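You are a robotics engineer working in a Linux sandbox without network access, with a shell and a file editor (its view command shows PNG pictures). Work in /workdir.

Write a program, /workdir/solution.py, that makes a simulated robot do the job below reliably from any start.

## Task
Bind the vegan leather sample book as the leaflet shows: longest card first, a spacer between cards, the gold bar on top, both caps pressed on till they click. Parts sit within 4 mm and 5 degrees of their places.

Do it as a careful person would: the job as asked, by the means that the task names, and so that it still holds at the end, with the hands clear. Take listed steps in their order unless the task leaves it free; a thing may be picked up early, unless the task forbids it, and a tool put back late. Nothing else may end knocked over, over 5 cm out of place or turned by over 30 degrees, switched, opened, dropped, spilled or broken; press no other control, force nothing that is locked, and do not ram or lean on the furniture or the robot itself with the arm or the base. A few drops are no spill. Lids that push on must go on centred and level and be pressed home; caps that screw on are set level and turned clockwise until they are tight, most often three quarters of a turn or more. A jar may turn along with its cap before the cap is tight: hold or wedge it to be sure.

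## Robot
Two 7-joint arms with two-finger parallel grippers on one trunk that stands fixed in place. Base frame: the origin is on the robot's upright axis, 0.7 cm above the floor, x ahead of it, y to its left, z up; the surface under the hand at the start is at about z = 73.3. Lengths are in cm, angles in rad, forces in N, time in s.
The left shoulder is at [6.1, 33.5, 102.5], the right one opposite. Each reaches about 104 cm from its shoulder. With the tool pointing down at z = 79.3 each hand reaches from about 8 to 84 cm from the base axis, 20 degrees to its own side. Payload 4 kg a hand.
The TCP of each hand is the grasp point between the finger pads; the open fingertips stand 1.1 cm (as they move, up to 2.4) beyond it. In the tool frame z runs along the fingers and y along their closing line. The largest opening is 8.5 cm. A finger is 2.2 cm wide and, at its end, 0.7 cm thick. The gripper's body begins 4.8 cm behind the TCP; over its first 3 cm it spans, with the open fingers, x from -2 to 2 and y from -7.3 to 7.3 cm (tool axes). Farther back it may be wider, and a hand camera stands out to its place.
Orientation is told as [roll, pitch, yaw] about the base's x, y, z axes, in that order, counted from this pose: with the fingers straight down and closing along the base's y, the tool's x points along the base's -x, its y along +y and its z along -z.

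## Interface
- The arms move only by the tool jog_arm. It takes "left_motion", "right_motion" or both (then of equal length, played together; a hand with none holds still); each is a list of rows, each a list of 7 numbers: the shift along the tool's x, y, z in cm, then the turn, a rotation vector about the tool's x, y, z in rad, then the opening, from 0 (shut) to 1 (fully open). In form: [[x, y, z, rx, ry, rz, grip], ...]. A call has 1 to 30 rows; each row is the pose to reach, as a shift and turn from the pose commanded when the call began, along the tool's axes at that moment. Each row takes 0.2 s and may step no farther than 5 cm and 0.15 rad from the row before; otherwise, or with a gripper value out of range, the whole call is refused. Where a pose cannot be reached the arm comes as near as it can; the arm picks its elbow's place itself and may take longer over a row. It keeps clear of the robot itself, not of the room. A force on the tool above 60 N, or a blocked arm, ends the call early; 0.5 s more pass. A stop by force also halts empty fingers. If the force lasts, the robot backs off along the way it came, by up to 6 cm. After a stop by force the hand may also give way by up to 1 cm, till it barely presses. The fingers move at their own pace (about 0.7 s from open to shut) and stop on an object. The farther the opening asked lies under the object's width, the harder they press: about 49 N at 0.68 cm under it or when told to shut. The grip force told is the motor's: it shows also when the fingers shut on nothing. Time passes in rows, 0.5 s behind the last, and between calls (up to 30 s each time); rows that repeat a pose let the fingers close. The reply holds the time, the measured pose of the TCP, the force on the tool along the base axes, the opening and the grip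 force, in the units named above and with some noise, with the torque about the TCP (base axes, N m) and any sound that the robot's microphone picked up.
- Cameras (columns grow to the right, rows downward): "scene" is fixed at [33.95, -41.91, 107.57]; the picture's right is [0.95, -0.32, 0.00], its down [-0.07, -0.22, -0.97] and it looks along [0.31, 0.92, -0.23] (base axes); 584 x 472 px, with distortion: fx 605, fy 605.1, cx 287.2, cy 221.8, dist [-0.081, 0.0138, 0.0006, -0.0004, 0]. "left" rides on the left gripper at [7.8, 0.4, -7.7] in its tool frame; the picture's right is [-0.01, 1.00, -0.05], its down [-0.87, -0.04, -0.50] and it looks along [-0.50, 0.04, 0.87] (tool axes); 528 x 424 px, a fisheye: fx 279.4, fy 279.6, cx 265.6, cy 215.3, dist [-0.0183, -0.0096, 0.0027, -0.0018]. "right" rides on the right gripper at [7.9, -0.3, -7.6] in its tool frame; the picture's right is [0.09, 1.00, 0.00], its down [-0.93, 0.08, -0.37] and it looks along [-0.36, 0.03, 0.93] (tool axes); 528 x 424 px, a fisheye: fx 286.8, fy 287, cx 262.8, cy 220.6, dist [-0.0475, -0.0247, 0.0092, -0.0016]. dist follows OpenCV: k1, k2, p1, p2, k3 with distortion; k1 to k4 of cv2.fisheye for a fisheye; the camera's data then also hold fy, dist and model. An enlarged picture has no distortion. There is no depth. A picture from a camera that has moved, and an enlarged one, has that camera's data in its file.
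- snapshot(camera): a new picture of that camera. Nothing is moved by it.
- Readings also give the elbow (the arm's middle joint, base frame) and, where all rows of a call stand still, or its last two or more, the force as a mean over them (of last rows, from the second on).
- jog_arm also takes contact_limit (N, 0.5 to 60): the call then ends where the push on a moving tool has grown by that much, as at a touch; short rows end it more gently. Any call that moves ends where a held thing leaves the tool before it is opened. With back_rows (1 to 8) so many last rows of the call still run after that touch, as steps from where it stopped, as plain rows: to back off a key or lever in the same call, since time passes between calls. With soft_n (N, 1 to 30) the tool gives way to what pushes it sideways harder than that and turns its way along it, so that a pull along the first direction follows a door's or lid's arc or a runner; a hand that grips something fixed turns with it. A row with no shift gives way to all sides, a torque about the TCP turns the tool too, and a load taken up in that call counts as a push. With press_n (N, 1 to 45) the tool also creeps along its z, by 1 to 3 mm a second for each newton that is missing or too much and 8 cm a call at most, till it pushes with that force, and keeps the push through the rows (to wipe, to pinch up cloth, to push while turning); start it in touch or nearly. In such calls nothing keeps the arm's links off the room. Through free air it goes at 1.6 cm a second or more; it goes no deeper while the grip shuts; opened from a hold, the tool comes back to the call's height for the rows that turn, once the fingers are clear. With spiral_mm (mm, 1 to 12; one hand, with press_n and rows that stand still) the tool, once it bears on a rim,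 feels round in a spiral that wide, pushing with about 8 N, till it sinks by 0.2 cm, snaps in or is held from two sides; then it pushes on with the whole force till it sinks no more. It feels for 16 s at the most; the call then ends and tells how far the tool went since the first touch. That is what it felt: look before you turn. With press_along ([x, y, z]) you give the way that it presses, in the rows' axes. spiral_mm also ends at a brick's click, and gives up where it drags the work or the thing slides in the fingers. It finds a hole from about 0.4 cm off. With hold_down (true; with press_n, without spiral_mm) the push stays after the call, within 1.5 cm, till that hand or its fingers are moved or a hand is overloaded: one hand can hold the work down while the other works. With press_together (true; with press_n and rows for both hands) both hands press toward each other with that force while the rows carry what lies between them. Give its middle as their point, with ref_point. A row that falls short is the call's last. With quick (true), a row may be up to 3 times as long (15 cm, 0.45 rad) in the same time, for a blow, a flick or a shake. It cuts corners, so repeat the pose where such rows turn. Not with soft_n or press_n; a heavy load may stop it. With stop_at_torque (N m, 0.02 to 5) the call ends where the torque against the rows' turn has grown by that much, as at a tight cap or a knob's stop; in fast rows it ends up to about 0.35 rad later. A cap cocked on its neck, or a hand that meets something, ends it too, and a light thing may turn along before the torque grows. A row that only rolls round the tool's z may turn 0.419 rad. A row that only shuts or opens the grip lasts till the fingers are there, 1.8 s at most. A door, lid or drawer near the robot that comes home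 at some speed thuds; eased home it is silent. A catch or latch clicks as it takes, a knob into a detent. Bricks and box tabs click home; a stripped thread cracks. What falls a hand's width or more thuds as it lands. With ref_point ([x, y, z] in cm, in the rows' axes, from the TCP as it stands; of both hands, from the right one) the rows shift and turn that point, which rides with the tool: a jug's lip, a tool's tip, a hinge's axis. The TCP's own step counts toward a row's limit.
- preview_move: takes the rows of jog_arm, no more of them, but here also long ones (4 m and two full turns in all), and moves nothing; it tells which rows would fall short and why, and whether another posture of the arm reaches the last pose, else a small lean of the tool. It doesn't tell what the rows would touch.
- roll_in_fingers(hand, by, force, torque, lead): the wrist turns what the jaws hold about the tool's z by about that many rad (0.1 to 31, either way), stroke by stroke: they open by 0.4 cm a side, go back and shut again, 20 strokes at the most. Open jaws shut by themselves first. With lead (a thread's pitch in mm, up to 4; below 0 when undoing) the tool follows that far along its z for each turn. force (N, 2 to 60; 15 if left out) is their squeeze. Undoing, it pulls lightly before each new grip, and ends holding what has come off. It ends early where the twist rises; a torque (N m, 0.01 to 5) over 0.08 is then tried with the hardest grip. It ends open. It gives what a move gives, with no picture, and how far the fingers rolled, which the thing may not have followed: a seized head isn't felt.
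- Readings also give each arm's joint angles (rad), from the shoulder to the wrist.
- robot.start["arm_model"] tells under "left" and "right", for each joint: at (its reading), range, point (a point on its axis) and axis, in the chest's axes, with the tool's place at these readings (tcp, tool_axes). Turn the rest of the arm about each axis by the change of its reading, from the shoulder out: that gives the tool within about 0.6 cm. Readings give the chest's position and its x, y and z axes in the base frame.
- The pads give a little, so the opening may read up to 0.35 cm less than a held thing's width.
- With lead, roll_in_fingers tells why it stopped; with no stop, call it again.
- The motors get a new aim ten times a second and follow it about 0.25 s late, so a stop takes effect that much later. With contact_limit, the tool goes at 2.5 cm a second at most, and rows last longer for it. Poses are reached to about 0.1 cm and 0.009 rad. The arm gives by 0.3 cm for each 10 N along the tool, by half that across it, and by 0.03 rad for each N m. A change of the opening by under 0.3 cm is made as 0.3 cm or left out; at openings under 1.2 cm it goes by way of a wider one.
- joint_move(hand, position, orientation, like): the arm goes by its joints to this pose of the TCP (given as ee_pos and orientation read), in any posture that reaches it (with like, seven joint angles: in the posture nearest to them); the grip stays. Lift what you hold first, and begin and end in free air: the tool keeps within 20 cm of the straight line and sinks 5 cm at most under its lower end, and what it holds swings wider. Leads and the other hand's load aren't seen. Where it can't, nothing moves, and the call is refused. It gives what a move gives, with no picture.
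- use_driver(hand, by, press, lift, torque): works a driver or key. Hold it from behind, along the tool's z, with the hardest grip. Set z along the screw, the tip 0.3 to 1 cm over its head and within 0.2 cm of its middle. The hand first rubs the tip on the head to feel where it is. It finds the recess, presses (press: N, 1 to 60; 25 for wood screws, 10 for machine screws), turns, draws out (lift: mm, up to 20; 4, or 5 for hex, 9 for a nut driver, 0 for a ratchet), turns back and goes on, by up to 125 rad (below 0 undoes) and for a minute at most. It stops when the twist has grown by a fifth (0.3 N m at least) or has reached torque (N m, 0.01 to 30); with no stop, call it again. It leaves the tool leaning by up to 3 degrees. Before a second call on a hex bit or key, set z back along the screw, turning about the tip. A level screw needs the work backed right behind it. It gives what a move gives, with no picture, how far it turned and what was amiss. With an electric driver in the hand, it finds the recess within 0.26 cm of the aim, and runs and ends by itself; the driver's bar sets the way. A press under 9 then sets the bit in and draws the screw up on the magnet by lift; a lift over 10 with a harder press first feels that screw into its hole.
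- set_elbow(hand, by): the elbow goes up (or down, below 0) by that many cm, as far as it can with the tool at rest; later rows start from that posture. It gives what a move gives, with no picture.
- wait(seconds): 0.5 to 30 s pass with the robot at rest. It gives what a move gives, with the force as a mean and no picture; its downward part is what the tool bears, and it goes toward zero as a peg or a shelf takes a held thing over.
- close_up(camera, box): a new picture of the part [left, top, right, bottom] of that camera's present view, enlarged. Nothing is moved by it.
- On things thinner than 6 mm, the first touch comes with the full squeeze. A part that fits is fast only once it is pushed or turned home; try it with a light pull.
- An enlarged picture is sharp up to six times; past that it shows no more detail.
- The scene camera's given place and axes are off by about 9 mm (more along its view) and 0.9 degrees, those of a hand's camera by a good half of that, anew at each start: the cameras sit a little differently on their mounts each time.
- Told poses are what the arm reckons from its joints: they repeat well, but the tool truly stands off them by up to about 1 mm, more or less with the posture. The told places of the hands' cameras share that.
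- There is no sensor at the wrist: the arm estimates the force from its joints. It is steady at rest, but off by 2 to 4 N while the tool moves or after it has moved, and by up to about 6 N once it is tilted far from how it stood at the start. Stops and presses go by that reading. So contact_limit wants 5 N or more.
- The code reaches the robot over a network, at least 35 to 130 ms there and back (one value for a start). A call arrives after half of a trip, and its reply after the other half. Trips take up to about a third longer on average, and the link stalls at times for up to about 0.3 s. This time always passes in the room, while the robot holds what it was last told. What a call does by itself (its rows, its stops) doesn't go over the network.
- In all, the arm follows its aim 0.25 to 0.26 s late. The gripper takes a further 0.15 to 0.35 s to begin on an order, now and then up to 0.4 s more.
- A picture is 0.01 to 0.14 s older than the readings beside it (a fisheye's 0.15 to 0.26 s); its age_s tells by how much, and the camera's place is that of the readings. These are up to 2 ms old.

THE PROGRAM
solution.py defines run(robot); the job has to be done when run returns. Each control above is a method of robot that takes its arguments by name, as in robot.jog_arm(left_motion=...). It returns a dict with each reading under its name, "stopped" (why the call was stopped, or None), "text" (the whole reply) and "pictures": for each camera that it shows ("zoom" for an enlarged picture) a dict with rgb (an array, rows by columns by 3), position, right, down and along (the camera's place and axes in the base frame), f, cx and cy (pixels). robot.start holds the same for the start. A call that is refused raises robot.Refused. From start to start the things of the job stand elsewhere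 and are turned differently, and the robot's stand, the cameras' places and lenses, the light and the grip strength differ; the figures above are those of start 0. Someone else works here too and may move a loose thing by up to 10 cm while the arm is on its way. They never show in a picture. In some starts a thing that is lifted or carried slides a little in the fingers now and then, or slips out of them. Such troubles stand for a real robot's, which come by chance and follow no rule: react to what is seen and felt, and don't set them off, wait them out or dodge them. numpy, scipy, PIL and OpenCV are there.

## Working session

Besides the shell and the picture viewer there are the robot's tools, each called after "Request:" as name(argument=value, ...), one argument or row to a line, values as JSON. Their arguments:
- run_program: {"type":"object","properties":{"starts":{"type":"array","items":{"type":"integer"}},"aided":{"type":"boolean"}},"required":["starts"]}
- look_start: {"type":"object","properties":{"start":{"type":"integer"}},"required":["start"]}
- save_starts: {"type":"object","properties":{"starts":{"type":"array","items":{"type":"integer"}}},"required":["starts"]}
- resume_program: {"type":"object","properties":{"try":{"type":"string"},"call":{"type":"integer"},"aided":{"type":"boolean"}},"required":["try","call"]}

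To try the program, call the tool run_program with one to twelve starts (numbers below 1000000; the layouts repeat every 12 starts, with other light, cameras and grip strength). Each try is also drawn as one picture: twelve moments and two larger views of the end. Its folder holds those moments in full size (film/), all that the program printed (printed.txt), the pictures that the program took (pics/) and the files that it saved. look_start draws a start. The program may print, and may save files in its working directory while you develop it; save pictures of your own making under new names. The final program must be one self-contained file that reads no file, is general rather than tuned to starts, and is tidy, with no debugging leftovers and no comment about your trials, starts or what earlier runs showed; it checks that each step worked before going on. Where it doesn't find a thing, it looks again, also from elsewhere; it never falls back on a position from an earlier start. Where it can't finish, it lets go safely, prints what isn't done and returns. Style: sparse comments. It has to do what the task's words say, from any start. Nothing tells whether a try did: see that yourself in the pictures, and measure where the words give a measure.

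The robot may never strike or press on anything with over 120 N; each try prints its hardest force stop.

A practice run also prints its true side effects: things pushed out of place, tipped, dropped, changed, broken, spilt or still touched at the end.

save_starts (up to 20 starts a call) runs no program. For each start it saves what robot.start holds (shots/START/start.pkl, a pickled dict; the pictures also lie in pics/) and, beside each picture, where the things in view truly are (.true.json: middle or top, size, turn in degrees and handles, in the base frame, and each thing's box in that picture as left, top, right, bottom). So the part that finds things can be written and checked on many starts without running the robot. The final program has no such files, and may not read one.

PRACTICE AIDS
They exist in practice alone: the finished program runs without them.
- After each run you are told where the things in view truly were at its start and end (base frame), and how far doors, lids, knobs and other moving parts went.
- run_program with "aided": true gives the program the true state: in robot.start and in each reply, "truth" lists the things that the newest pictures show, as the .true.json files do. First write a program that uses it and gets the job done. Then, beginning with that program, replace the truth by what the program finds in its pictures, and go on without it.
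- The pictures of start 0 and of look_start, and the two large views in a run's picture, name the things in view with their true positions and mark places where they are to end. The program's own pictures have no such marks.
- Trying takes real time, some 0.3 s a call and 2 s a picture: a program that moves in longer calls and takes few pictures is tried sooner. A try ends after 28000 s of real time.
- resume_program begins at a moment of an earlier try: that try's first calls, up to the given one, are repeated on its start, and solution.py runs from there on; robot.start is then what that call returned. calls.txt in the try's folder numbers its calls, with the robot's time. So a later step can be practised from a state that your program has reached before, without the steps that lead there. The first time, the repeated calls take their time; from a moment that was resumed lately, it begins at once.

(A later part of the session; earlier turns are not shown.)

```bash
cd /workdir && cat src/f_grasp.py src/g_job.py
```

```text
# ---------------------------------------------------------------- grasps

@dataclass
class Grasp:
    part: Part
    p: np.ndarray
    R: np.ndarray
    opening: float
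    merit: float
    width: float


def length_of(part):
    return LENGTHS[part.rank] if part.kind == "card" else STRIP


def width_of(part):
    return part.scale * (2 * CAP_RADIUS if part.kind == "cap" else WIDTH)


def lattice(x0, x1, half):
    xs, ys = (np.linspace(a, b, int((b - a) / 0.35) + 2) for a, b in ((x0, x1), (-half, half)))
    return np.array([(x, y, 0) for x in xs for y in ys])


def footprint(part):
    """Points all over the part's upper face."""
    if part.kind == "cap":
        return part.at(RIM[:, :3])
    points = lattice(STRIP / 2 - length_of(part), STRIP / 2, WIDTH / 2)
    points[:, 2] = LEATHER * (points[:, 0] < LEATHER_START)
    return part.at(points)


def heel(opening):
    """The pads' lowest corner in the tool's frame."""
    return np.array([-1.1, 0, finger_reach(opening)])


def clearance(p, R, opening, points):
    """How near the fingers, their links and the gripper's body come to these points."""
    q = (points - p) @ R
    q[:, 1] = abs(q[:, 1])
    w, z = opening / 2, finger_reach(opening)
    boxes = np.array([[(-1.1, w, z - 4), (1.1, w + 1.3, z)], [(-2, 0, -8), (2, w + 3.3, z - 3.9)],
                      [(-4, 0, -30), (10, 6, -7.5)]])
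    return min(np.linalg.norm(q - np.clip(q, low, high), axis=1).min() for low, high in boxes)


def grasp_at(bench, part, x):
    """The pads across the part at x, each opened into the middle of the gap beside it."""
    width = width_of(part)
    corner = part.p + part.R @ [x - 0.35, 0, -THICK[part.kind] * part.scale - 0.35]
    corner[2] = max(corner[2], bench.table_z + (0.15 if part.kind == "cap" else -0.1))
    others = [footprint(other) for other in bench.parts if norm((other.p - part.p)[:2]) > 1.2]
    near = (np.vstack([np.zeros((1, 3)), *others]) - part.p) @ part.R
    ys = near[(abs(near[:, 0] - x - 0.2) < 1.4) & (near[:, 2] > -0.9), 1]
    gaps = np.array([np.min(side * ys[side * ys > 0], initial=9) for side in (1, -1)]) - width / 2
    room = np.clip((gaps - FINGER) / 2, 0.15, 0.5)
    room = np.minimum(room, room.min() + 0.2)
    R = part.R @ leaning(0, LEAN if part.kind == "cap" else bench.lean)
    p = corner + part.R[:, 1] * (room[0] - room[1]) / 2 - R @ heel(width)
    opening = width + room.sum()
    merit = min(gaps.min(), 2) + 3 * min(clearance(p, R, opening, bench.obstacles()), 1.2)
    return Grasp(part, p, R, opening, merit, width)


def grasps_of(bench, part):
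    """Ways to take the part, each with what speaks against it."""
    if part.kind == "card":
        end = (STRIP / 2 - length_of(part)) * part.scale
        balance = min(end / 2 + 0.8, -2.2)
        return [(grasp_at(bench, part, x), 0.3 * abs(x - balance))
                for x in balance + np.arange(-4, 2.1, 1) if end + 1 < x < -2]
    if part.kind == "cap":
        bearing = bench.hand.arm.bearing(part.p)
        return [(grasp_at(bench, replace(part, R=yawed(bearing + a)), 0), 0.2 * abs(a))
                for a in np.radians(np.arange(-90, 91, 15))]
    return [(grasp_at(bench, way, 0), 0.1 * abs(wrap(way.yaw - bench.posts.yaw)))
            for way in (part, part.reversed())]


def best_grasp(bench, parts):
    options = [option for part in parts for option in grasps_of(bench, part)]
    for grasp, _ in sorted(options, key=lambda option: option[1] - option[0].merit):
        if bench.hand.reaches(grasp.p, grasp.R) and bench.hand.reaches(bench.aloft(grasp.p), grasp.R):
            return grasp
    return None


def holds_on(part):
    """Where a fallen part can be held: the middle between the pads, their heading and the width there."""
    if part.kind == "card":
        middle = (STRIP - length_of(part)) / 2
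        return [([middle + x, 0], 0, WIDTH, abs(x)) for x in np.arange(-5, 5.1, 1.25) if abs(x) < 0.5 - middle]
    return [([0, 0], 0, WIDTH, 2)] + [([0, y], np.pi / 2, STRIP, abs(y)) for y in (-2.2, -1.1, 0, 1.1, 2.2)]


def rescue_grasp(bench, part, home, tried):
    """A grasp of a fallen part with the tool's pose that lays it on its home, unlike those tried."""
    surfaces, options = bench.surfaces(), []
    surfaces = surfaces[np.linalg.norm(surfaces - part.p, axis=1) < 25]
    for (xy, heading, width, off_centre), flip, lean, deeper, room in product(
            holds_on(part), (0, np.pi), (-0.25, 0, 0.25, LEAN), (-0.05, 0.25), (0.5, 1.0)):
        width *= part.scale
        R = part.R @ leaning(heading + flip, lean)
        tips = part.at([*xy, 0.95 * abs(np.sin(lean)) - THICK[part.kind] - deeper])
        p = tips - R[:, 2] * finger_reach(width)
        free = min(clearance(p, R, opening, surfaces) for opening in (width - 0.2, width + room))
        again = sum(norm(p - old.p) < 1 and abs(R[:, 1] @ old.R[:, 1]) > 0.9 for old in tried)
        merit = ((free > 0.02) * 3 + min(free, 0.4) + 2 * deeper + 0.5 * room - 4 * abs(R[2, 1])
                 - 0.15 * off_centre - abs(lean) - 2 * again)
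        if R[2, 2] < -0.6 and R[2, 0] > -0.45:
            options.append(Grasp(part, p, R, width + room, merit, width))
    ways = [home] if part.kind == "card" else [home, home.reversed()]
    for grasp, way in product(sorted(options, key=lambda grasp: -grasp.merit), ways):
        shift = way.R @ part.R.T
        down = way.p + shift @ (grasp.p - part.p), shift @ grasp.R
        if all(bench.hand.reaches(q, R) for p, R in ((grasp.p, grasp.R), down) for q in (bench.aloft(p), p)):
            return grasp, down
    raise Trouble("it fell out of reach")


# ---------------------------------------------------------------- the job

class Binder:
    def __init__(self, robot):
        self.robot = robot
        self.hand = Hand(robot)
        self.bench = Bench(self.hand)
        self.held = None  # in the tool's frame
        self.lay_down_at = self.card_opening = None
        self.homes, self.strays, self.tried = {}, [], []

    def get_ready(self):
        p, R = pose_in(self.robot.start, "right")
        way = R.T @ ([24, -18, max(p[2], 106)] - p)
        shares = np.linspace(0, 1, int(norm(way) / 4) + 2)[1:]
        self.robot.jog_arm(right_motion=[[*map(float, way * share), 0, 0, 0, 1] for share in shares])
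        self.hand.travel(np.array([55.0, 45, 110]), leaning(0, 0.26), splits=0)
        self.bench.get_acquainted()
        self.card_opening = WIDTH * self.bench.scale - 0.05
        self.bring_within_reach()

    def go_up(self):
        self.hand.rise(self.bench.aloft(self.hand.p)[2])

    def bring_within_reach(self):
        """Slides the base nearer with the fingertips if it lies too far off to work at."""
        hand, bench = self.hand, self.bench
        bearing = hand.arm.bearing(bench.posts.p)
        inward, R = yawed(bearing) @ [-1, 0, 0], leaning(bearing, LEAN)
        way = next((way for way in (0, 2.5, 3.5, 4.5, 7, 10) if bench.lean_for((way - 0.7) * inward)), 0)
        log("DRAW" if way else "draw", way)
        if way:
            top = bench.on_posts(bench.bound[-1], bench.bound[:-1]) if bench.bound else None
            spot = top.at([-2.6, 0, 0]) if top else bench.posts.at([POST_INSET - BASE_LENGTH / 2, 0, -POST_HEIGHT])
            hand.asked = 0 if top else 5
            p = spot - R @ heel(hand.asked)
            hand.travel(bench.aloft(p), R)
            hand.set_opening(hand.asked)
            hand.jog(p + UP)
            hand.lower(p - 0.5 * UP, 0.2)
            p[2] = hand.p[2]
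            hand.jog(*hand.loaded(p, R, 9), step=0.3)
            hand.jog(*hand.loaded(p + way * inward, R, 9), step=0.25, rest=2)
            self.go_up()
            about = replace(bench.posts, p=bench.posts.p + way * inward)
            if not bench.measure_posts(about):
                bench.find_base(bench.searches(spot))
        bench.lean = bench.lean_for(-0.7 * inward) or bench.lean_for(0 * inward)
        log("lean", bench.lean)
        if not bench.lean:
            raise Trouble("the posts are out of reach")

    # Taking a part

    def hover(self, kind, rank):
        """Goes above a loose part of this kind; gives the part as seen from there, and the view."""
        hand, bench = self.hand, self.bench
        if hand.opening < 5:
            hand.set_opening(6.5)
        for _ in range(6):
            wanted = [part for part in bench.parts
                      if (part.kind, part.rank) == (kind, rank) and best_grasp(bench, [part])]
            if not wanted:
                break
            surest = max(part.quality for part in wanted)
            grasp = best_grasp(bench, [part for part in wanted if part.quality > surest - 0.12])
            hand.travel(bench.aloft(grasp.p), grasp.R)
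            view = hand.look(footprint(grasp.part).mean(0), 10)
            seen = bench.parts_in(view, grasp.part.p, 14)
            log("seen", *seen)
            bench.forget(grasp.part.p)
            bench.remember(seen)
            for part in seen:
                if (part.kind, part.rank) == (kind, rank) and norm((part.p - grasp.part.p)[:2]) < 1.4:
                    bench.forget(part.p)
                    return part, view
            log("NOT THERE", grasp.part)
        raise Trouble("it was not found")

    def pinch(self):
        """Shuts just till the pads bear, so that a card stays flat."""
        hand, opening = self.hand, self.card_opening
        for _ in range(7):
            hand.set_opening(opening)
            squeeze = hand.squeeze
            hand.settle()
            squeeze = (squeeze + hand.squeeze) / 2
            if 1.6 < squeeze < 8:
                break
            opening += -0.028 if squeeze < 8 else 0.04
            hand.set_opening(opening + 0.45)
        if hand.holds() and not self.bench.bound:
            self.card_opening = opening

    def pick(self, kind, rank):
        hand, bench = self.hand, self.bench
        part, view = self.hover(kind, rank)
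        self.homes.setdefault((kind, rank), replace(part, R=yawed(part.yaw)))
        grasp = best_grasp(bench, [replace(part, R=yawed(part.yaw))])
        if not grasp or not bench.lies_ready(part):
            raise Trouble("it cannot be taken as it lies")
        if norm(twist(grasp.R @ hand.R.T)) > 0.2:
            hand.travel(bench.aloft(grasp.p), grasp.R)
        hand.asked = grasp.opening
        hand.jog(grasp.p + 2.2 * UP, grasp.R, rest=2, contact_limit=10)
        close = hand.look(grasp.part.at([-1, 0, 0]), 4.5)
        if kind == "cap":
            part = fit([close], grasp.part, RIM, grow=0.05)
        else:
            part = fit([view, close], grasp.part, outline_of(part), rise=0.5, tilt=0.02)
        log("close", part)
        if part.quality < 0.65:
            raise Trouble("it did not stay where it was seen")
        shift = yawed(0 if kind == "cap" else part.yaw - grasp.part.yaw)
        p = part.p + shift @ (grasp.p - grasp.part.p)
        log("grasp", grasp.merit, grasp.opening)
        hand.jog(p + 1.8 * UP, shift @ grasp.R)
        short = hand.lower(p, 0.3)
        if short > 0.45:
            raise Trouble("the fingers met something")
        self.lay_down_at = hand.p, hand.R
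        self.take(replace(part, scale=bench.scale), grasp.width)
        self.held.p[1] = 0

    def take(self, part, width):
        hand = self.hand
        if part.kind == "card":
            self.pinch()
        else:
            hand.set_opening(0 if part.kind == "cap" else width - 0.3)
        if not hand.holds() or abs(hand.opening - width) > 0.3:
            raise Trouble("the fingers missed it")
        self.take_as_held(part)
        self.go_up()
        self.check_grip()

    def retrieve(self, kind, rank, place):
        """Seeks a part that has gone astray, and lays it back on its home if it lies badly."""
        hand, bench = self.hand, self.bench
        if hand.opening < 5:
            hand.set_opening(6.5)
        for views in bench.searches(place):
            if kind == "cap":
                bench.take_stock(views)
                if any(part.kind == "cap" for part in bench.parts):
                    return
                continue
            part = bench.find_stray(views, kind, rank)
            if part:
                break
        else:
            raise Trouble("it was not found")
        log("STRAY", part); side(self, part.p, 9)
        home = self.homes.get((kind, rank))
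        if not home or bench.lies_ready(part) and not any(norm(part.p - old.p) < 1 for old in self.strays):
            self.strays.append(part)
            bench.remember([part])
            return
        grasp, self.lay_down_at = rescue_grasp(bench, part, home, self.tried)
        log("rescue", grasp.merit, grasp.opening, np.degrees(twist(part.R.T @ grasp.R @ FINGERS_DOWN)), part.R.T @ (grasp.p - part.p))
        self.tried.append(grasp)
        before = grasp.p + 1.5 * part.R[:, 2]
        hand.travel(bench.aloft(before), grasp.R)
        hand.set_opening(grasp.opening)
        if hand.lower(before, 0.5) > 0.5 or hand.lower(grasp.p, 0.2) > 0.7:
            raise Trouble("the fingers met something")
        self.take(part, grasp.width)
        self.put_back()

    # The part in the hand

    def take_as_held(self, part):
        self.held = replace(part, p=self.hand.R.T @ (part.p - self.hand.p), R=self.hand.R.T @ part.R)

    def held_now(self):
        return replace(self.held, p=self.hand.p + self.hand.R @ self.held.p, R=self.hand.R @ self.held.R)

    def check_grip(self):
        if not self.hand.holds():
            raise Trouble("it slipped out of the fingers")

    def see_held(self, view):
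        due = self.held_now()
        outline, is_cap = outline_of(due), due.kind == "cap"
        leeway = {"cap": dict(grow=0.05), "bar": dict(rise=0.1, tilt=0.02)}.get(due.kind, dict(rise=0.4, tilt=0.05))
        part = fit([view], due, outline, **leeway)
        if part.quality < 0.85:
            scales, yaws = due.scale * np.array([0.96, 1, 1.04]), due.yaw + np.radians([-5, 0, 5])
            roughs = Plan(view, due.p, width_of(due) / 2 + 1.5, 14).find(
                due.kind, RIM if is_cap else strip_outline(0), scales, yaws, 0.3, 0.4, 3)
            others = [fit([view], replace(due, p=rough.p), outline, **leeway) for rough in roughs]
            part = max([part, *others], key=lambda p: p.quality)
        log("held", due, part)
        return replace(part, R=due.R, scale=due.scale) if is_cap else part

    def axes_for(self, kind):
        """How a part of this kind is to be turned at the posts."""
        posts = self.bench.posts
        return yawed(self.hand.arm.bearing(posts.p)) if kind == "cap" else posts.R

    def tool_for(self, p):
        """The tool's pose that has the held part at p, turned for the posts."""
        R = self.axes_for(self.held.kind) @ self.held.R.T
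        return p - R @ self.held.p, R

    def line_up(self, spot):
        """Sees the held part and the posts in one picture, then holds it just over this spot."""
        hand, bench = self.hand, self.bench
        back = max(((hand.lens_p - self.held.p) @ self.held.R)[0] + 3.5, 3.0)
        over = spot + (THICK[self.held.kind] + 0.3) * UP
        for attempt in range(4):
            if attempt == 2:
                bench.find_base(bench.searches(bench.posts.at([-6, 0, 0])))
            behind = bench.posts.at(spot) - (back + 2.5 * (attempt % 2)) * self.axes_for(self.held.kind)[:, 0]
            p, R = self.tool_for(behind)
            if not hand.reaches(bench.aloft(p), R):
                continue
            hand.travel(bench.aloft(p), R)
            self.check_grip()
            view = hand.look(0.58 * behind + 0.42 * bench.posts.p, norm(behind - bench.posts.p) / 2 + 2.8)
            tips = find_tips(view, bench.posts, 0.8, bench.capped)
            if tips:
                break
        else:
            raise Trouble("the posts were not seen")
        log("posts now", tips)
        bench.posts = tips
        part = self.see_held(view)
        if part.quality > 0.45:
            self.take_as_held(part)
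        hand.jog(*self.tool_for(tips.at(over)))
        self.check_grip()

    def has_slid(self, view, by):
        part = self.see_held(view)
        moves = part.at(HOLES) - self.held_now().at(HOLES)
        tipped = part.kind == "card" and abs(moves[:, 2]).max() > 0.4
        return part.quality < 0.45 or abs(moves[:, :2]).max() > by or tipped

    # Binding

    def thread(self):
        hand, bench = self.hand, self.bench
        for attempt in range(5):
            self.go_up()
            self.line_up(np.zeros(3))
            if attempt < 2 and self.has_slid(hand.look(bench.posts.p, 3.5), 0.13):
                log("AGAIN over")
                continue
            short = hand.lower(hand.aim_p - 1.15 * UP, 0.2)
            self.check_grip()
            view = hand.look(bench.posts.p, 3.5)
            if short < 0.3 and not self.has_slid(view, 0.25) and find_tips(view, bench.posts, 0.3):
                break
            log("AGAIN entry", short)
        else:
            raise Trouble("it would not go onto the posts")
        seat = bench.on_posts(self.held, bench.bound)
        floor = seat.p[2] - THICK[seat.kind] * bench.scale
        way = min(self.held_now().p[2] - seat.p[2], (hand.p + hand.R @ heel(hand.opening))[2] - floor) - 0.05
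        p = hand.aim_p - way * UP
        for _ in range(2):
            if hand.lower(p, 0.4) < 0.3 or not hand.holds():
                break
            log("AGAIN lower")
            hand.jog(np.append(p[:2], hand.p[2] + 0.4), step=0.2)
        self.let_go()

    def let_go(self):
        self.hand.set_opening(self.hand.opening + (0.9 if self.hand.opening > 3 else 0.6))
        self.held = None
        self.go_up()

    def put_back(self):
        """Empties the hand without dropping anything; tells whether it held a part."""
        hand = self.hand
        self.go_up() if self.held else self.let_go()
        if self.held and hand.holds():
            p, R = self.lay_down_at
            hand.travel(self.bench.aloft(p), R)
        if self.held and hand.holds():
            hand.lower(p, 0.5)
            self.bench.remember([self.held_now()])
            self.let_go()
            return True
        self.held = None
        return False

    def lies_on_top(self, part):
        hand, bench = self.hand, self.bench
        due = bench.on_posts(part, bench.bound)
        for back in (0, 7):
            if back:
                bearing = hand.arm.bearing(due.p)
                hand.travel(bench.aloft(due.p + yawed(bearing) @ [-back, 3, 0]), leaning(bearing, LEAN))
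            view = hand.look(due.p, 5)
            seen = fit([view], due, outline_of(due), rise=0.1, tilt=0.02)
            kind = bench.kind_by(view.colour(due, np.linspace(-0.7, 0.7, 8), np.linspace(-2.5, 2.5, 24)))
            log("placed", due, seen, kind)
            if kind == part.kind and seen.quality > 0.45 and norm((seen.p - due.p)[:2]) < 0.4:
                return True
            log("AGAIN top")
        return False

    def add(self, kind, rank):
        self.pick(kind, rank)
        part = self.held
        if kind == "cap":
            return self.press_on(HOLES[self.bench.capped])
        try:
            self.thread()
        except Trouble:
            if self.hand.holds() or norm((self.held_now().p - self.bench.posts.p)[:2]) > 1:
                raise
            self.let_go()
        if not self.lies_on_top(part):
            raise Trouble("it does not lie on the stack")
        self.bench.bound.append(part)

    def press_till_click(self, forces):
        hand, clicks = self.hand, self.hand.clicks
        hand.lower(hand.aim_p - 0.7 * UP, 0.15)
        for force in forces:
            if hand.clicks == clicks:
                hand.press(force)
                hand.settle()
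        return hand.clicks > clicks

    def press_with_fingertips(self, hole):
        hand, bench = self.hand, self.bench
        R = self.axes_for("cap") @ leaning(0, LEAN)
        bar = bench.on_posts(bench.bound[-1], bench.bound[:-1])
        p = bar.at(hole + [-0.1, 0, THICK["cap"] + CAP_DOME + 0.25]) - R @ heel(0)
        hand.jog(p + UP, R)
        hand.set_opening(0)
        hand.lower(p, 0.3)
        clicked = self.press_till_click((28, 38, 48))
        hand.jog(p + UP)
        return clicked

    def press_on(self, hole):
        hand, bench = self.hand, self.bench
        for _ in range(4):
            self.line_up(hole)
            if hand.lower(hand.aim_p - 0.8 * UP, 0.1) < 0.2:
                break
            log("AGAIN cap")
            self.go_up()
        else:
            raise Trouble("it would not go onto its post")
        clicked = self.press_till_click((18, 27, 36, 44))
        log("clicked", clicked)
        self.let_go()
        if not clicked and not self.press_with_fingertips(hole):
            raise Trouble("it did not click")
        bench.capped += 1
        self.go_up()
        side(self, bench.posts.p, 4)

    def keep_trying(self, kind, rank):
        lost_at = None
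        for left in range(7, -1, -1):
            try:
                if lost_at is not None:
                    self.retrieve(kind, rank, lost_at)
                return self.add(kind, rank)
            except Trouble as trouble:
                log("TROUBLE", trouble)
                lost_at = None if self.put_back() else self.hand.p
                if not left:
                    raise
                self.bring_within_reach()

    def steps_left(self):
        return ORDER[len(self.bench.bound):] + [("cap", -1)] * (2 - self.bench.capped)

    def bind(self):
        for kind, rank in self.steps_left():
            log("=====", kind, len(self.bench.bound) // 2)
            self.keep_trying(kind, rank)

    def withdraw(self):
        hand = self.hand
        hand.jog(hand.p + yawed(hand.arm.bearing(hand.p)) @ [-20, 0, 12])


def run(robot):
    binder = Binder(robot)
    try:
        binder.get_ready()
        binder.bind()
        print("The book is bound and both caps have clicked.")
    except (Trouble, robot.Refused) as trouble:
        left = [f"card {rank + 1}" if kind == "card" else kind for kind, rank in binder.steps_left()]
        print(f"Stopped at the {left[0]}: {trouble}. Not done: {', '.join(left)}.")
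    binder.withdraw()
```

```bash
cd /workdir && cat src/z_debug.py; cat build.sh; cat tmp/v.py tmp/ev.py tmp/t7.py tmp/mx.py tmp/ed.py tmp/lg.sh; ls; ls runs | tail -30
```

```text
# ---- DEV ONLY
import pickle, traceback
np.set_printoptions(suppress=True, precision=3, linewidth=200)
LAST = 1
SHOTS = []
def _s(a):
    if isinstance(a, Part):
        t = np.degrees(twist(yawed(-a.yaw) @ a.R))
        return "<%s%s %s yaw %.1f tilt %.1f %.1f s%.3f q%.2f>" % (a.kind, a.rank if a.rank >= 0 else "", a.p.round(2), np.degrees(a.yaw), t[0], t[1], a.scale, a.quality)
    return "%.3f" % a if isinstance(a, float) else str(a)
def log(*a): print(*map(_s, a))
def side(b, at=None, half=5):
    c = b.robot.start["pictures"]["scene"]
    q = ((b.hand.p if at is None else at) - c["position"]) @ np.column_stack([c[k] for k in ("right", "down", "along")])
    u = np.array([c["cx"], c["cy"]]) + c["f"] * q[:2] / q[2]; h = c["f"] * half / q[2]
    H, W = c["rgb"].shape[:2]
    box = np.clip([*(u - h), *(u + h)], 0, [W, H, W, H]).astype(int)
    if min(box[2:] - box[:2]) > 12: b.robot.close_up(camera="scene", box=box.tolist())
class Spy:
    def __init__(s, r): s.r, s.n, s.start, s.Refused = r, 0, r.start, r.Refused
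    def __getattr__(s, name):
        def call(**k):
            s.n += 1
            try: r = getattr(s.r, name)(**k)
            except s.Refused as e:
                print("  #%d %s REFUSED %s" % (s.n, name, e)); raise
            if name != "close_up":
                odd = [l for l in r["text"].splitlines() if not l.startswith(("left_", "right_", "chest", "clock", "left joints", "right joints"))]
                print("  #%d %s" % (s.n, name), r["left_ee_pos"], "F", r["left_wrist_force"], "w", r["left_grip_width"], r["left_gripper_force"], "q", np.round(r["left_joint angles"], 1).tolist(), *odd)
            else: print("  #%d pic %s %d" % (s.n, k["camera"], len(SHOTS)), *__import__("re").findall(r"\d+_zoom", r["text"])[:1])
            return r
        return call
_View = View.__init__
def _init(self, picture, p, R, w, mount):
    _View(self, picture, p, R, w, mount)
    SHOTS.append(dict(picture, tp=p, tR=R, w=w, mount=mount))
View.__init__ = _init
STATES = {}
_keep = Binder.keep_trying
def _keep2(b, *a):
    STATES[b.robot.n] = pickle.dumps(dict(step=a, mount=b.hand.mount, asked=b.hand.asked, aim=(b.hand.aim_p, b.hand.aim_R), card=b.card_opening, homes={k: vars(v) for k, v in b.homes.items()},
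        bench={k: ([vars(p) for p in v] if isinstance(v, list) else vars(v) if isinstance(v, Part) else v) for k, v in vars(b.bench).items() if k != "hand"}))
    return (_keep if len(a) == 2 else _retr)(b, *a)
_retr = Binder.retrieve
Binder.retrieve = _keep2
DROPS = 0.55
_line_up = Binder.line_up
def _line_up2(b, spot):
    hand, bench = b.hand, b.bench
    if not hasattr(b, "rng"):
        b.rng = np.random.default_rng(int(abs(hand.mount[3]) * 1e7)); b.first = b.rng.integers(0, 12); b.done = set()
    n = len(bench.bound)
    if n >= b.first and n not in b.done and b.held.kind != "cap" and (b.done.add(n) or b.rng.random() < DROPS):
        f = b.rng.uniform(0.05, 1.3)
        back = max(((hand.lens_p - b.held.p) @ b.held.R)[0] + 3.5, 3.0) * (1 if f < 1.15 else b.rng.random())
        p, R = b.tool_for(bench.posts.at(spot) - back * b.axes_for(b.held.kind)[:, 0]); p = bench.aloft(p)
        p0, R0 = hand.p, hand.R
        at = lambda t: (p0 + t * (p - p0), turn(t * twist(R @ R0.T)) @ R0)
        t = min(f, 1)
        if hand.reaches(*at(t)):
            hand.travel(*at(t))
            asked = hand.asked; hand.asked = hand.opening + 0.5
            hand.jog(at(min(1, t + 5 / norm(p - p0)))[0], step=2.0, rest=2)
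            hand.set_opening(asked)
            log("DROP", f)
            b.check_grip()
    return _line_up(b, spot)
Binder.line_up = _line_up2
Binder.keep_trying = _keep2
_run = run
def run(robot):
    try: _run(Spy(robot))
    except Exception: print(traceback.format_exc())
    STATES[-1] = pickle.dumps({k: v for k, v in robot.start.items() if k != "truth"})
    pickle.dump(STATES.pop(-1), open("start.pkl", "wb"))
    pickle.dump(SHOTS, open("ex.pkl", "wb")); pickle.dump(STATES, open("states.pkl", "wb")); print("cpu", __import__("time").process_time()); print(" " * 3000)
#!/bin/bash
cd /workdir; cat src/[a-z]_*.py > solution.py; python3 -m py_compile solution.py
import sys,time,pickle;sys.path.insert(0,'/workdir/tmp')
from data import *
import glob
for f in sorted(glob.glob('/workdir/src/[a-y]_*.py')): exec(compile(open(f).read(),f,'exec'))
np.set_printoptions(suppress=True,precision=3,linewidth=170)
def S(a):
    if isinstance(a, Part):
        t = np.degrees(twist(yawed(-a.yaw) @ a.R))
        return "<%s%s %s yaw %.1f tilt %.1f %.1f s%.3f q%.2f>" % (a.kind, a.rank if a.rank >= 0 else "", a.p.round(2), np.degrees(a.yaw), t[0], t[1], a.scale, a.quality)
    return "%.3f" % a if isinstance(a, float) else str(a)
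def say(*a): print(*map(S,a))
def log(*a): pass
def V(p,m=None): return View(p,p['tp'],p['tR'],p['w'],p.get('mount',np.zeros(6)) if m is None else m)
def draw(v,items,up=1):
    im=v.image.copy();im[v.clear==0]*=np.array([0.6,1.3,0.6]);im=np.clip(im,0,255).astype(np.uint8)
    im=cv2.resize(im,None,fx=up,fy=up,interpolation=cv2.INTER_CUBIC if up>1 else cv2.INTER_AREA)
    for part,o,txt in items:
        for u in (v.project(part.at(o[:,:3]))+0.5)*up-0.5:
            if 0<=u[0]<im.shape[1]-1 and 0<=u[1]<im.shape[0]-1: im[int(round(u[1])),int(round(u[0]))]=(255,0,255)
        u=v.project(part.p)*up;cv2.putText(im,txt,(int(u[0])-20,int(u[1])),0,0.4,(0,255,0),1)
    return im
def bench_of(state):
    st=pickle.loads(state); b=Bench(None)
    for k,v in st['bench'].items():
        setattr(b,k,[Part(**x) for x in v] if isinstance(v,list) else Part(**v) if isinstance(v,dict) else v)
    return b,st
def run_data(d):
    return pickle.load(open(d+'/ex.pkl','rb')),pickle.load(open(d+'/states.pkl','rb'))
import sys,glob,re
AB={'it slipped out of the fingers':'slip','it was not found':'notfound','the fingers met something':'met','the fingers missed it':'missed','it cannot be taken as it lies':'cannot','it did not stay where it was seen':'notstay'}
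for d in sorted(glob.glob('/workdir/runs/%s_start*'%sys.argv[1]),key=lambda d:int(d.split('start')[1])):
    t=open(d+'/printed.txt').read();out=[];cur=last='';n=0
    def add(s):
        global last
        if cur!=last: out.append('|'+cur); last=cur
        out.append(f'{n}:{s}')
    for l in t.splitlines():
        m=re.match(r'  #(\d+)',l)
        if m: n=m.group(1)
        if l.startswith('====='): cur=l[6:].replace(' ','')
        elif l.startswith('TROUBLE'):
            if not out or 'DROP' not in out[-1]: add(AB.get(l[8:],l[8:40]))
        elif l.startswith('STRAY'): add('stray('+','.join(str(round(float(x))) for x in re.search(r'tilt (\S+) (\S+)',l).groups())+')')
        elif l.startswith('rescue'): add('rescue')
        elif l.startswith('NOT'): add('NT')
        elif l.startswith('The book'): out.append('DONE')
        elif l.startswith('DROP'): add(l[:8].replace(' ',''))
        elif l.startswith(('AGAIN','Traceback','clicked False','Stopped','DRAW','NUDGE')) or 'Error' in l or 'Trouble:' in l or 'REFUSED' in l: add(l[:44].strip())
        elif 'stopped' in l and not (cur.startswith('cap') and 'force' in l): add('STOP'+l.split("stopped")[1].split(":")[-1][4:16])
        if 'heard' in l and m and 'snap' not in l: add(l[l.index("heard")+7:][:8])
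    s=' '.join(out); N=int(sys.argv[2]) if len(sys.argv)>2 else 700
    print(d.split('start')[-1],n,s[:N]+(' ...' if len(s)>N else ''))
from v import *
import re,types
d='/workdir/runs/019_start60'
shots,states=run_data(d); t=open(d+'/printed.txt').read()
b,_=bench_of(states[sorted(states)[15]]); b.parts=[p for p in b.parts if p.kind!='bar']
b.hand=Hand(types.SimpleNamespace(start=pickle.loads(pickle.load(open(d+'/start.pkl','rb')))))
ks=[int(k) for c,k in re.findall(r'#(\d+) pic left (\d+)',t) if int(c)>522][:2]
views=[V(shots[k]) for k in ks]
import v as M; M.log=say
b.views_of=lambda *a:views
t0=time.time(); p=b.find_stray(views,'bar',-1); say(p,time.time()-t0,b.table_z,b.lies_ready(p))
home=[q for q in bench_of(states[min(states)])[0].parts if q.kind=='bar'][0]
t0=time.time(); g,down=rescue_grasp(b,p,home,[]); say(g.p,g.merit,g.opening,down[0],time.time()-t0)
b0=bench_of(states[min(states)])[0]; b0.hand=b.hand
for q in list(b0.parts):
    b0.forget(q.p); print(b0.lies_ready(q),end=' '); b0.remember([q])
t0=time.time(); best_grasp(b,[q for q in b.parts if q.kind=='cap']); print(time.time()-t0)
import sys,cv2,numpy as np,glob,re
# mx.py runno ncols size start:call[s|l] ...   (nearest picture at or before the call; s = scene, l = left)
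n=int(sys.argv[2]); S=int(sys.argv[3]); fs=[]
for a in sys.argv[4:]:
    s,cs=a.split(':'); d='/workdir/runs/%s_start%s'%(sys.argv[1],s)
    files=sorted(glob.glob(d+'/pics/*zoom.png'),key=lambda f:int(f.split('/')[-1].split('_')[0]))
    calls=re.findall(r'#(\d+) pic (\w+)',open(d+'/printed.txt').read())
    if len(files)!=len(calls): print('mismatch',len(files),len(calls)); files=files[-len(calls):]
    for c in cs.split(','):
        cam=c[-1] if c[-1] in 'sl' else 'l'
        k,f=max((int(k),f) for (k,x),f in zip(calls,files) if x[0]==cam and int(k)<=int(c.rstrip('sl')))
        fs.append(('%s:%d'%(s,k),f))
M=np.zeros((S*((len(fs)+n-1)//n),S*n,3),np.uint8)
for k,(c,f) in enumerate(fs):
    i=cv2.imread(f);s=S/max(i.shape[:2]);i=cv2.resize(i,None,fx=s,fy=s,interpolation=cv2.INTER_AREA)[:S,:S]
    y,x=k//n*S,k%n*S
    M[y:y+i.shape[0],x:x+i.shape[1]]=i
    cv2.putText(M,c,(x+5,y+16),0,0.5,(0,0,255),1)
cv2.imwrite('/workdir/tmp/a.png',M)
def sub(f,a,b,n=1):
    s=open('/workdir/src/'+f).read(); assert s.count(a)>=1,(f,a); open('/workdir/src/'+f,'w').write(s.replace(a,b) if n==0 else s.replace(a,b,n))
def between(f,a,b,new):
    s=open('/workdir/src/'+f).read(); i=s.index(a); j=len(s) if b is None else s.index(b,i+1); open('/workdir/src/'+f,'w').write(s[:i]+new+s[j:])
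#!/bin/bash
# lg.sh run from to
awk -v a=$2 -v b=$3 '/^  #[0-9]/{n=substr($1,2)+0} n>=a && n<=b' /workdir/runs/$1/printed.txt | grep -v ' wait .*\]$\| wait .*far: [0-9]*$' | sed 's/q \[[^]]*\]//; s/stops so far: [0-9]*//; s/yaw //g; s/tilt //g; s/; the commanded pose.*//; s/(left hand)//; s/  */ /g' | cut -c1-${4:-170}
__pycache__
build.sh
lib0.py
pics
runs
shots
solution.py
src
start0
tmp
018_start36
019_start52
019_start53
019_start54
019_start55
019_start56
019_start57
019_start59
019_start60
020_start56
021_start61
021_start62
021_start63
021_start64
021_start65
021_start66
021_start67
021_start68
021_start69
021_start70
021_start71
021_start72
022_start73
022_start74
022_start75
022_start76
022_start77
022_start78
022_start79
022_start81
```

View /workdir/start0/pics/000_scene.png

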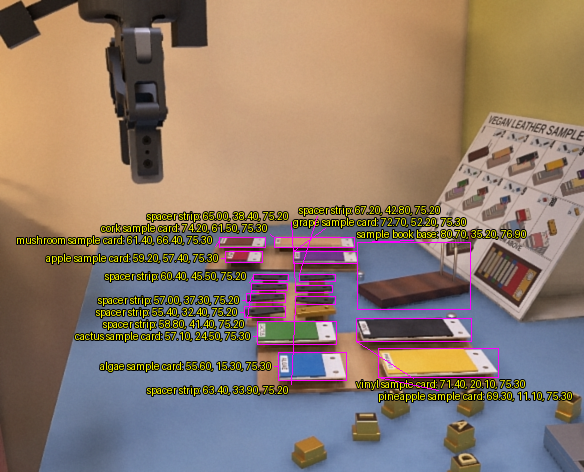

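```bash
cd /workdir && python3 tmp/ev.py 022 900; ls runs/022_start75; python3 tmp/mx.py 022 3 420 75:5,6,9,10,13,14
```

```text
73 698 |card6 409:DROP0.9 519:stray(1,-1) 520:rescue DONE
74 781 |spacer3 276:DROP0.4 291:stray(1,0) 292:rescue 302:STOP force on th |spacer4 380:DROP1.0 393:stray(0,0) 394:rescue 404:STOP force on th |spacer6 546:DROP1.1 559:stray(0,0) 560:rescue |card7 615:DROP1.1 628:stray(0,0) 629:rescue |cap8 725:clicked False 768:clicked False DONE
75 821 |card2 168:DROP0.8 180:stray(0,0) 181:rescue |card3 267:DROP0.9 279:stray(0,0) 280:rescue |card4 366:DROP0.9 378:stray(0,0) 379:rescue |spacer6 553:DROP0.4 568:stray(0,0) 569:rescue |card7 619:DROP0.0 634:stray(0,0) 664:missed 680:stray(0,0) 681:rescue 689:slip 703:stray(0,0) 704:rescue 709:STOP force on th 709:met 724:stray(0,0) 725:rescue 751:missed 767:stray(0,0) 768:rescue 773:STOP force on th 773:met 788:stray(0,0) 789:rescue 797:slip 811:stray(0,0) 812:rescue 820:slip 820:Stopped at the card 8: it slipped out of the
76 604 |spacer5 365:DROP0.9 377:stray(-1,0) 378:rescue 385:STOP held thing  385:missed 401:stray(-1,0) 402:rescue 413:STOP force on th DONE
77 856 |card2 177:DROP0.2 189:stray(1,0) |card4 315:DROP0.7 327:stray(0,0) 328:rescue |spacer4 388:DROP0.3 409:stray(0,15) 410:rescue 416:STOP force on th 416:met 432:stray(10,0) 433:rescue 439:STOP force on th 440:STOP force on th 440:met 464:stray(4,15) 465:rescue 470:STOP force on th 470:met 486:stray(3,15) 487:rescue 492:STOP force on th 492:met 535:stray(9,0) 536:rescue 542:STOP force on th 543:STOP force on th 543:met 565:stray(0,0) 566:rescue 576:#576 joint_move REFUSED it found no way th 578:#578 joint_move REFUSED it found no way th 580:#580 joint_move REFUSED it found no way th 582:#582 joint_move REFUSED it found no way th |card5 638:DROP0.4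 650:stray(0,0) |spacer5 688:NT 696:NT 696:notfound 711:stray(3,0) 712:rescue 717:STOP force on th 717:met 732:stray(4,0) 733:rescue 738:STOP force on th 738:met 753:stray(8,0) 754:rescue 759:STOP force on th 759:met 774:stray(8,0) 775:rescue 781: ...
78 1406 |spacer2 197:STOP held thing  197:slip 212:stray(0,0) 221:STOP force on th |spacer4 340:DROP1.0 352:stray(0,0) 353:rescue 359:STOP held thing  359:missed 375:stray(0,0) 376:rescue 384:missed 400:stray(0,0) 401:rescue |spacer5 485:DROP1.2 497:stray(1,0) 498:rescue 509:STOP force on th |card6 555:DROP1.1 567:stray(0,0) 568:rescue |spacer6 621:DROP0.7 661:stray(0,0) |card7 705:DROP0.6 1405:Stopped at the card 8: it was not found. Not
79 1129 |spacer1 183:DROP0.6 197:stray(0,0) 198:rescue 208:STOP force on th 216:cannot 238:stray(1,0) 243:cannot 265:stray(1,0) 266:rescue 275:STOP force on th 297:STOP force on th 299:AGAIN entry 0.867 307:STOP force on th 309:AGAIN entry 0.844 315:STOP force on th 317:AGAIN entry 0.865 323:STOP force on th 325:AGAIN entry 0.880 331:STOP force on th 333:AGAIN entry 0.862 333:it would not go onto the posts 336:STOP force on th |spacer2 412:STOP force on th 414:AGAIN entry 0.856 422:STOP force on th 424:AGAIN entry 0.894 430:STOP force on th 432:AGAIN entry 0.850 438:STOP force on th 440:AGAIN entry 0.882 446:STOP force on th 448:AGAIN entry 0.884 448:it would not go onto the posts |spacer3 520:DROP0.7 535:stray(0,0) |card4 585:DROP0.0 606:stray(-10,6) 607:rescue 634:missed 651:stray(0,0) 663:slip 759:notfound 854:notfound 950:notfound 1032:notfound 1127:notfound 1128:Stopped at the card 5: it wa ...
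81 1232 |spacer5 372:DROP0.1 389:stray(0,0) 390:rescue |card6 449:DROP1.0 462:stray(0,0) 463:rescue |spacer6 522:DROP0.3 542:stray(0,0) |card7 593:DROP0.0 606:stray(6,1) 607:rescue 612:STOP force on th 612:met 626:stray(6,1) 627:rescue 632:STOP force on th 632:met 646:stray(6,2) 647:rescue |bar7 693:NT 693:notfound 770:notfound 844:notfound 920:notfound 1005:notfound 1069:notfound 1153:notfound 1230:notfound 1231:Stopped at the bar: it was not found. Not do
calls.txt
ex.pkl
film
film.png
pics
printed.txt
solution.py
start.pkl
states.pkl
```

View /workdir/tmp/a.png

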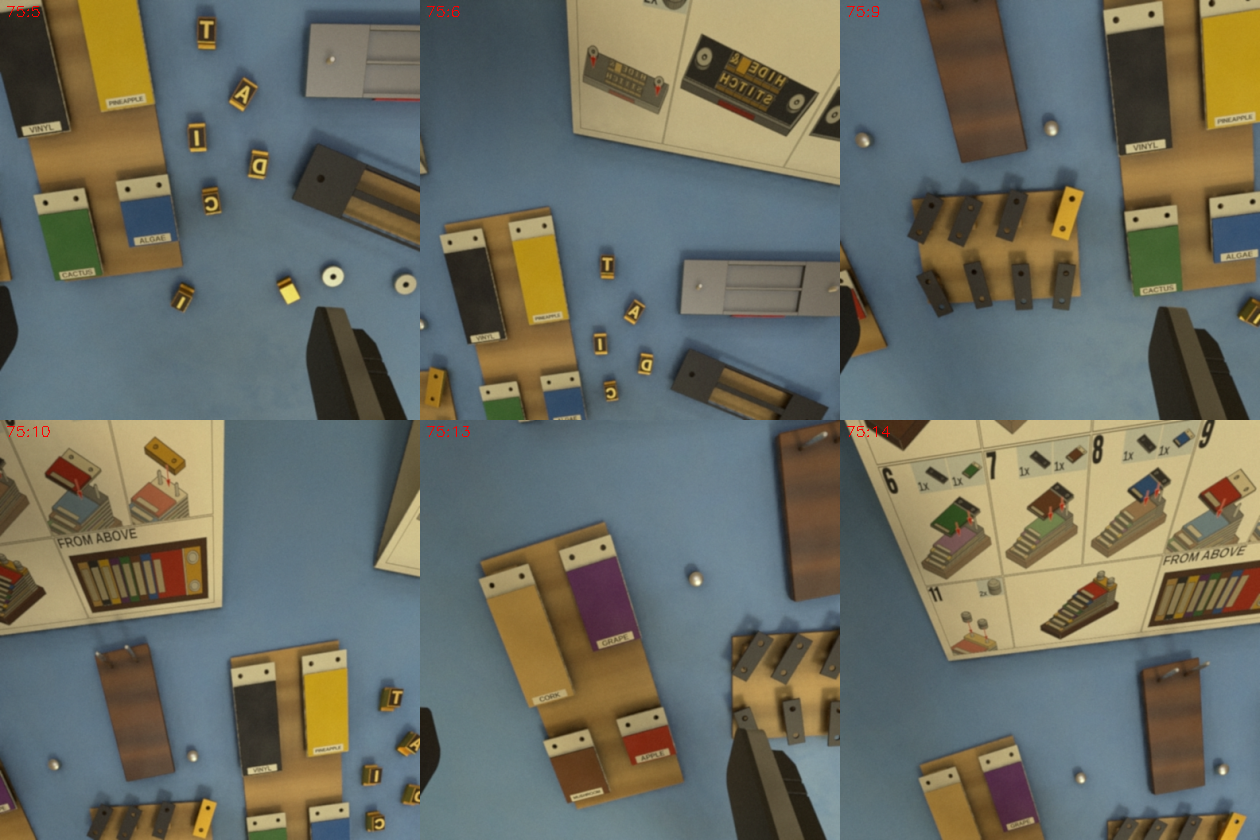

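```bash
cd /workdir && python3 tmp/mx.py 022 3 420 75:626,630,634,634s,680s,811s && tmp/lg.sh 022_start75 620 690 150 | cut -c1-150 | head -70
```

```text
 #620 joint_move [50.55, 57.34, 88.05] F [0.0, -1.8, -0.6] w 5.14 0.1 
 #621 joint_move [50.12, 51.74, 91.6] F [0.0, -1.3, -0.9] w 5.14 0.1 
 #623 pic left 123
 #624 joint_move [45.19, 59.28, 91.55] F [1.1, -1.6, 0.6] w 5.14 0.1 
 #625 joint_move [40.22, 66.75, 91.56] F [0.4, -1.6, -0.8] w 5.14 0.0 
 #627 pic left 124
fallen <card7 [52.67 64.09 73.79] 18.4 1.9 -3.1 s0.922 q1.00> <card7 [48.51 63.63 71.57] -163.1 -20.2 32.5 s0.922 q0.79>
fallen <card7 [52.79 63.82 73.9 ] 18.2 -1.8 0.6 s0.922 q1.00> <card7 [54.73 57.59 87.42] -151.4 -24.3 9.7 s0.922 q0.80> <card7 [60.17 53.35 80.78] -15
 #628 joint_move [43.99, 61.08, 88.02] F [-0.3, -1.3, -0.1] w 5.14 0.2 
 #629 joint_move [47.84, 55.48, 84.53] F [1.3, -1.2, -0.3] w 5.14 0.0 
 #631 pic left 125
 #632 joint_move [42.27, 63.79, 84.58] F [0.1, -0.3, -0.2] w 5.14 0.1 
 #634 pic left 126
fallen <card7 [52.67 63.85 74.27] 18.5 -0.3 0.2 s0.922 q1.00> <card7 [49.06 62.62 74.66] -161.3 -0.6 -35.8 s0.922 q0.58> <card7 [53.18 66.02 74.79] 11
STRAY <card7 [52.67 63.85 74.27] 18.5 -0.3 0.2 s0.922 q1.00>
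 #635 pic scene 127
 #636 joint_move [50.16, 63.02, 84.53] F [0.3, -0.3, -0.7] w 5.14 0.1 
 #638 pic left 127
seen <card7 [52.65 63.9 74.3 ] 18.5 -0.1 0.1 s0.922 q1.00>
 #639 jog_arm [50.16, 63.06, 78.58] F [0.1, -1.1, -0.2] w 6.14 0.1 
 #641 pic left 128
close <card7 [52.66 63.86 74.28] 18.5 -0.3 0.8 s0.922 q0.92>
grasp 5.600 6.165
 #642 jog_arm [50.17, 62.97, 78.16] F [-0.1, -2.4, 0.2] w 6.14 0.0 
 #643 jog_arm [50.23, 63.06, 76.64] F [0.6, -1.4, 5.2] w 6.22 0.8 
 #644 jog_arm [50.23, 63.14, 76.84] F [0.0, -1.3, 7.8] w 5.11 1.7 
 #646 jog_arm [50.19, 63.11, 76.84] F [0.2, -1.4, -0.6] w 5.59 0.1 
 #647 jog_arm [50.19, 63.11, 76.85] F [0.2, -1.4, -0.6] w 5.07 0.0 
 #649 jog_arm [50.21, 63.16, 76.75] F [0.0, -1.7, 0.1] w 5.48 0.1 
 #650 jog_arm [50.22, 63.14, 76.83] F [0.0, -1.8, 1.6] w 5.07 0.3 
 #652 jog_arm [50.22, 63.14, 76.82] F [0.1, -2.0, -0.1] w 5.48 0.0 
 #653 jog_arm [50.22, 63.14, 76.83] F [0.0, -2.2, 0.5] w 5.07 0.0 
 #655 jog_arm [50.21, 63.13, 76.83] F [0.1, -2.0, 0.0] w 5.48 0.0 
 #656 jog_arm [50.21, 63.13, 76.85] F [-0.1, -2.1, 0.3] w 5.0 0.1 
 #658 jog_arm [50.22, 63.11, 76.79] F [0.5, -2.2, 0.0] w 5.4 0.0 
 #659 jog_arm [50.23, 63.11, 76.85] F [0.6, -1.9, 1.4] w 5.0 0.2 
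 #661 jog_arm [50.23, 63.11, 76.84] F [0.3, -1.8, -0.2] w 5.4 0.0 
 #662 jog_arm [50.23, 63.1, 76.86] F [0.3, -1.8, -0.2] w 5.0 0.1 
 #664 jog_arm [50.22, 63.1, 76.85] F [0.3, -1.8, -0.2] w 5.4 0.1 
TROUBLE the fingers missed it
 #665 jog_arm [50.22, 63.1, 76.85] F [0.3, -1.9, -0.2] w 6.33 0.1 
 #666 jog_arm [50.27, 63.08, 84.59] F [0.7, -2.0, -0.6] w 6.33 0.0 
draw 0
lean 0.524
 #667 joint_move [49.82, 57.41, 88.05] F [0.8, -0.8, -1.1] w 6.33 0.0 
 #668 joint_move [49.46, 51.7, 91.54] F [-0.4, -0.5, -0.2] w 6.33 0.1 
 #670 pic left 129
 #671 joint_move [44.45, 59.22, 91.54] F [0.8, -2.0, -0.4] w 6.33 0.0 
 #672 joint_move [39.46, 66.67, 91.59] F [-1.2, -2.4, 0.8] w 6.33 0.0 
 #674 pic left 130
fallen <card7 [52.7 64.36 73.68] 20.6 2.1 -2.0 s0.922 q1.00> <card7 [49.84 60.31 81.17] -161.5 23.8 -1.8 s0.922 q0.67> <card7 [48.78 63.69 71.75] -161
fallen <card7 [52.83 64.03 73.88] 20.1 -1.5 0.1 s0.922 q1.00> <card7 [55.29 58.99 89.61] -139.3 -20.8 22.0 s0.922 q0.77> <card7 [60.23 53.19 80.55] -1
 #675 joint_move [47.9, 55.64, 84.53] F [0.7, -1.0, 0.1] w 6.33 0.1 
 #677 pic left 131
 #678 joint_move [42.36, 63.97, 84.57] F [0.4, -1.7, -0.1] w 6.33 0.0 
 #680 pic left 132
fallen <card7 [52.69 64.07 74.28] 20.4 -0.2 0.1 s0.922 q1.00> <card7 [49.11 62.72 74.42] -160.3 4.5 -34.4 s0.922 q0.54> <card7 [53.27 66.2 74.65] 115.
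STRAY <card7 [52.69 64.07 74.28] 20.4 -0.2 0.1 s0.922 q1.00>
 #681 pic scene 133
rescue 4.389 6.165 [ 0. 0. 180.] [-1.891 -0. 1.621]
 #682 joint_move [46.63, 63.7, 84.53] F [-0.8, -1.4, 0.4] w 6.33 0.0 
 #683 joint_move [50.95, 63.45, 84.5] F [-0.9, -1.0, 0.7] w 6.33 0.0 
 #684 jog_arm [50.94, 63.44, 84.52] F [-0.9, -0.9, 0.7] w 6.33 0.0 
 #685 jog_arm [50.95, 63.42, 77.37] F [0.9, -0.5, 1.3] w 6.33 0.0 
 #686 jog_arm [51.01, 63.52, 76.28] F [0.6, -0.3, 7.3] w 6.33 1.8 
 #687 jog_arm [51.02, 63.62, 76.55] F [-1.3, -0.4, 10.7] w 5.14 1.8 
 #689 jog_arm [50.99, 63.6, 84.59] F [-0.2, -1.3, -0.4] w 5.11 0.0 
TROUBLE it slipped out of the fingers
draw 0
lean 0.524
```

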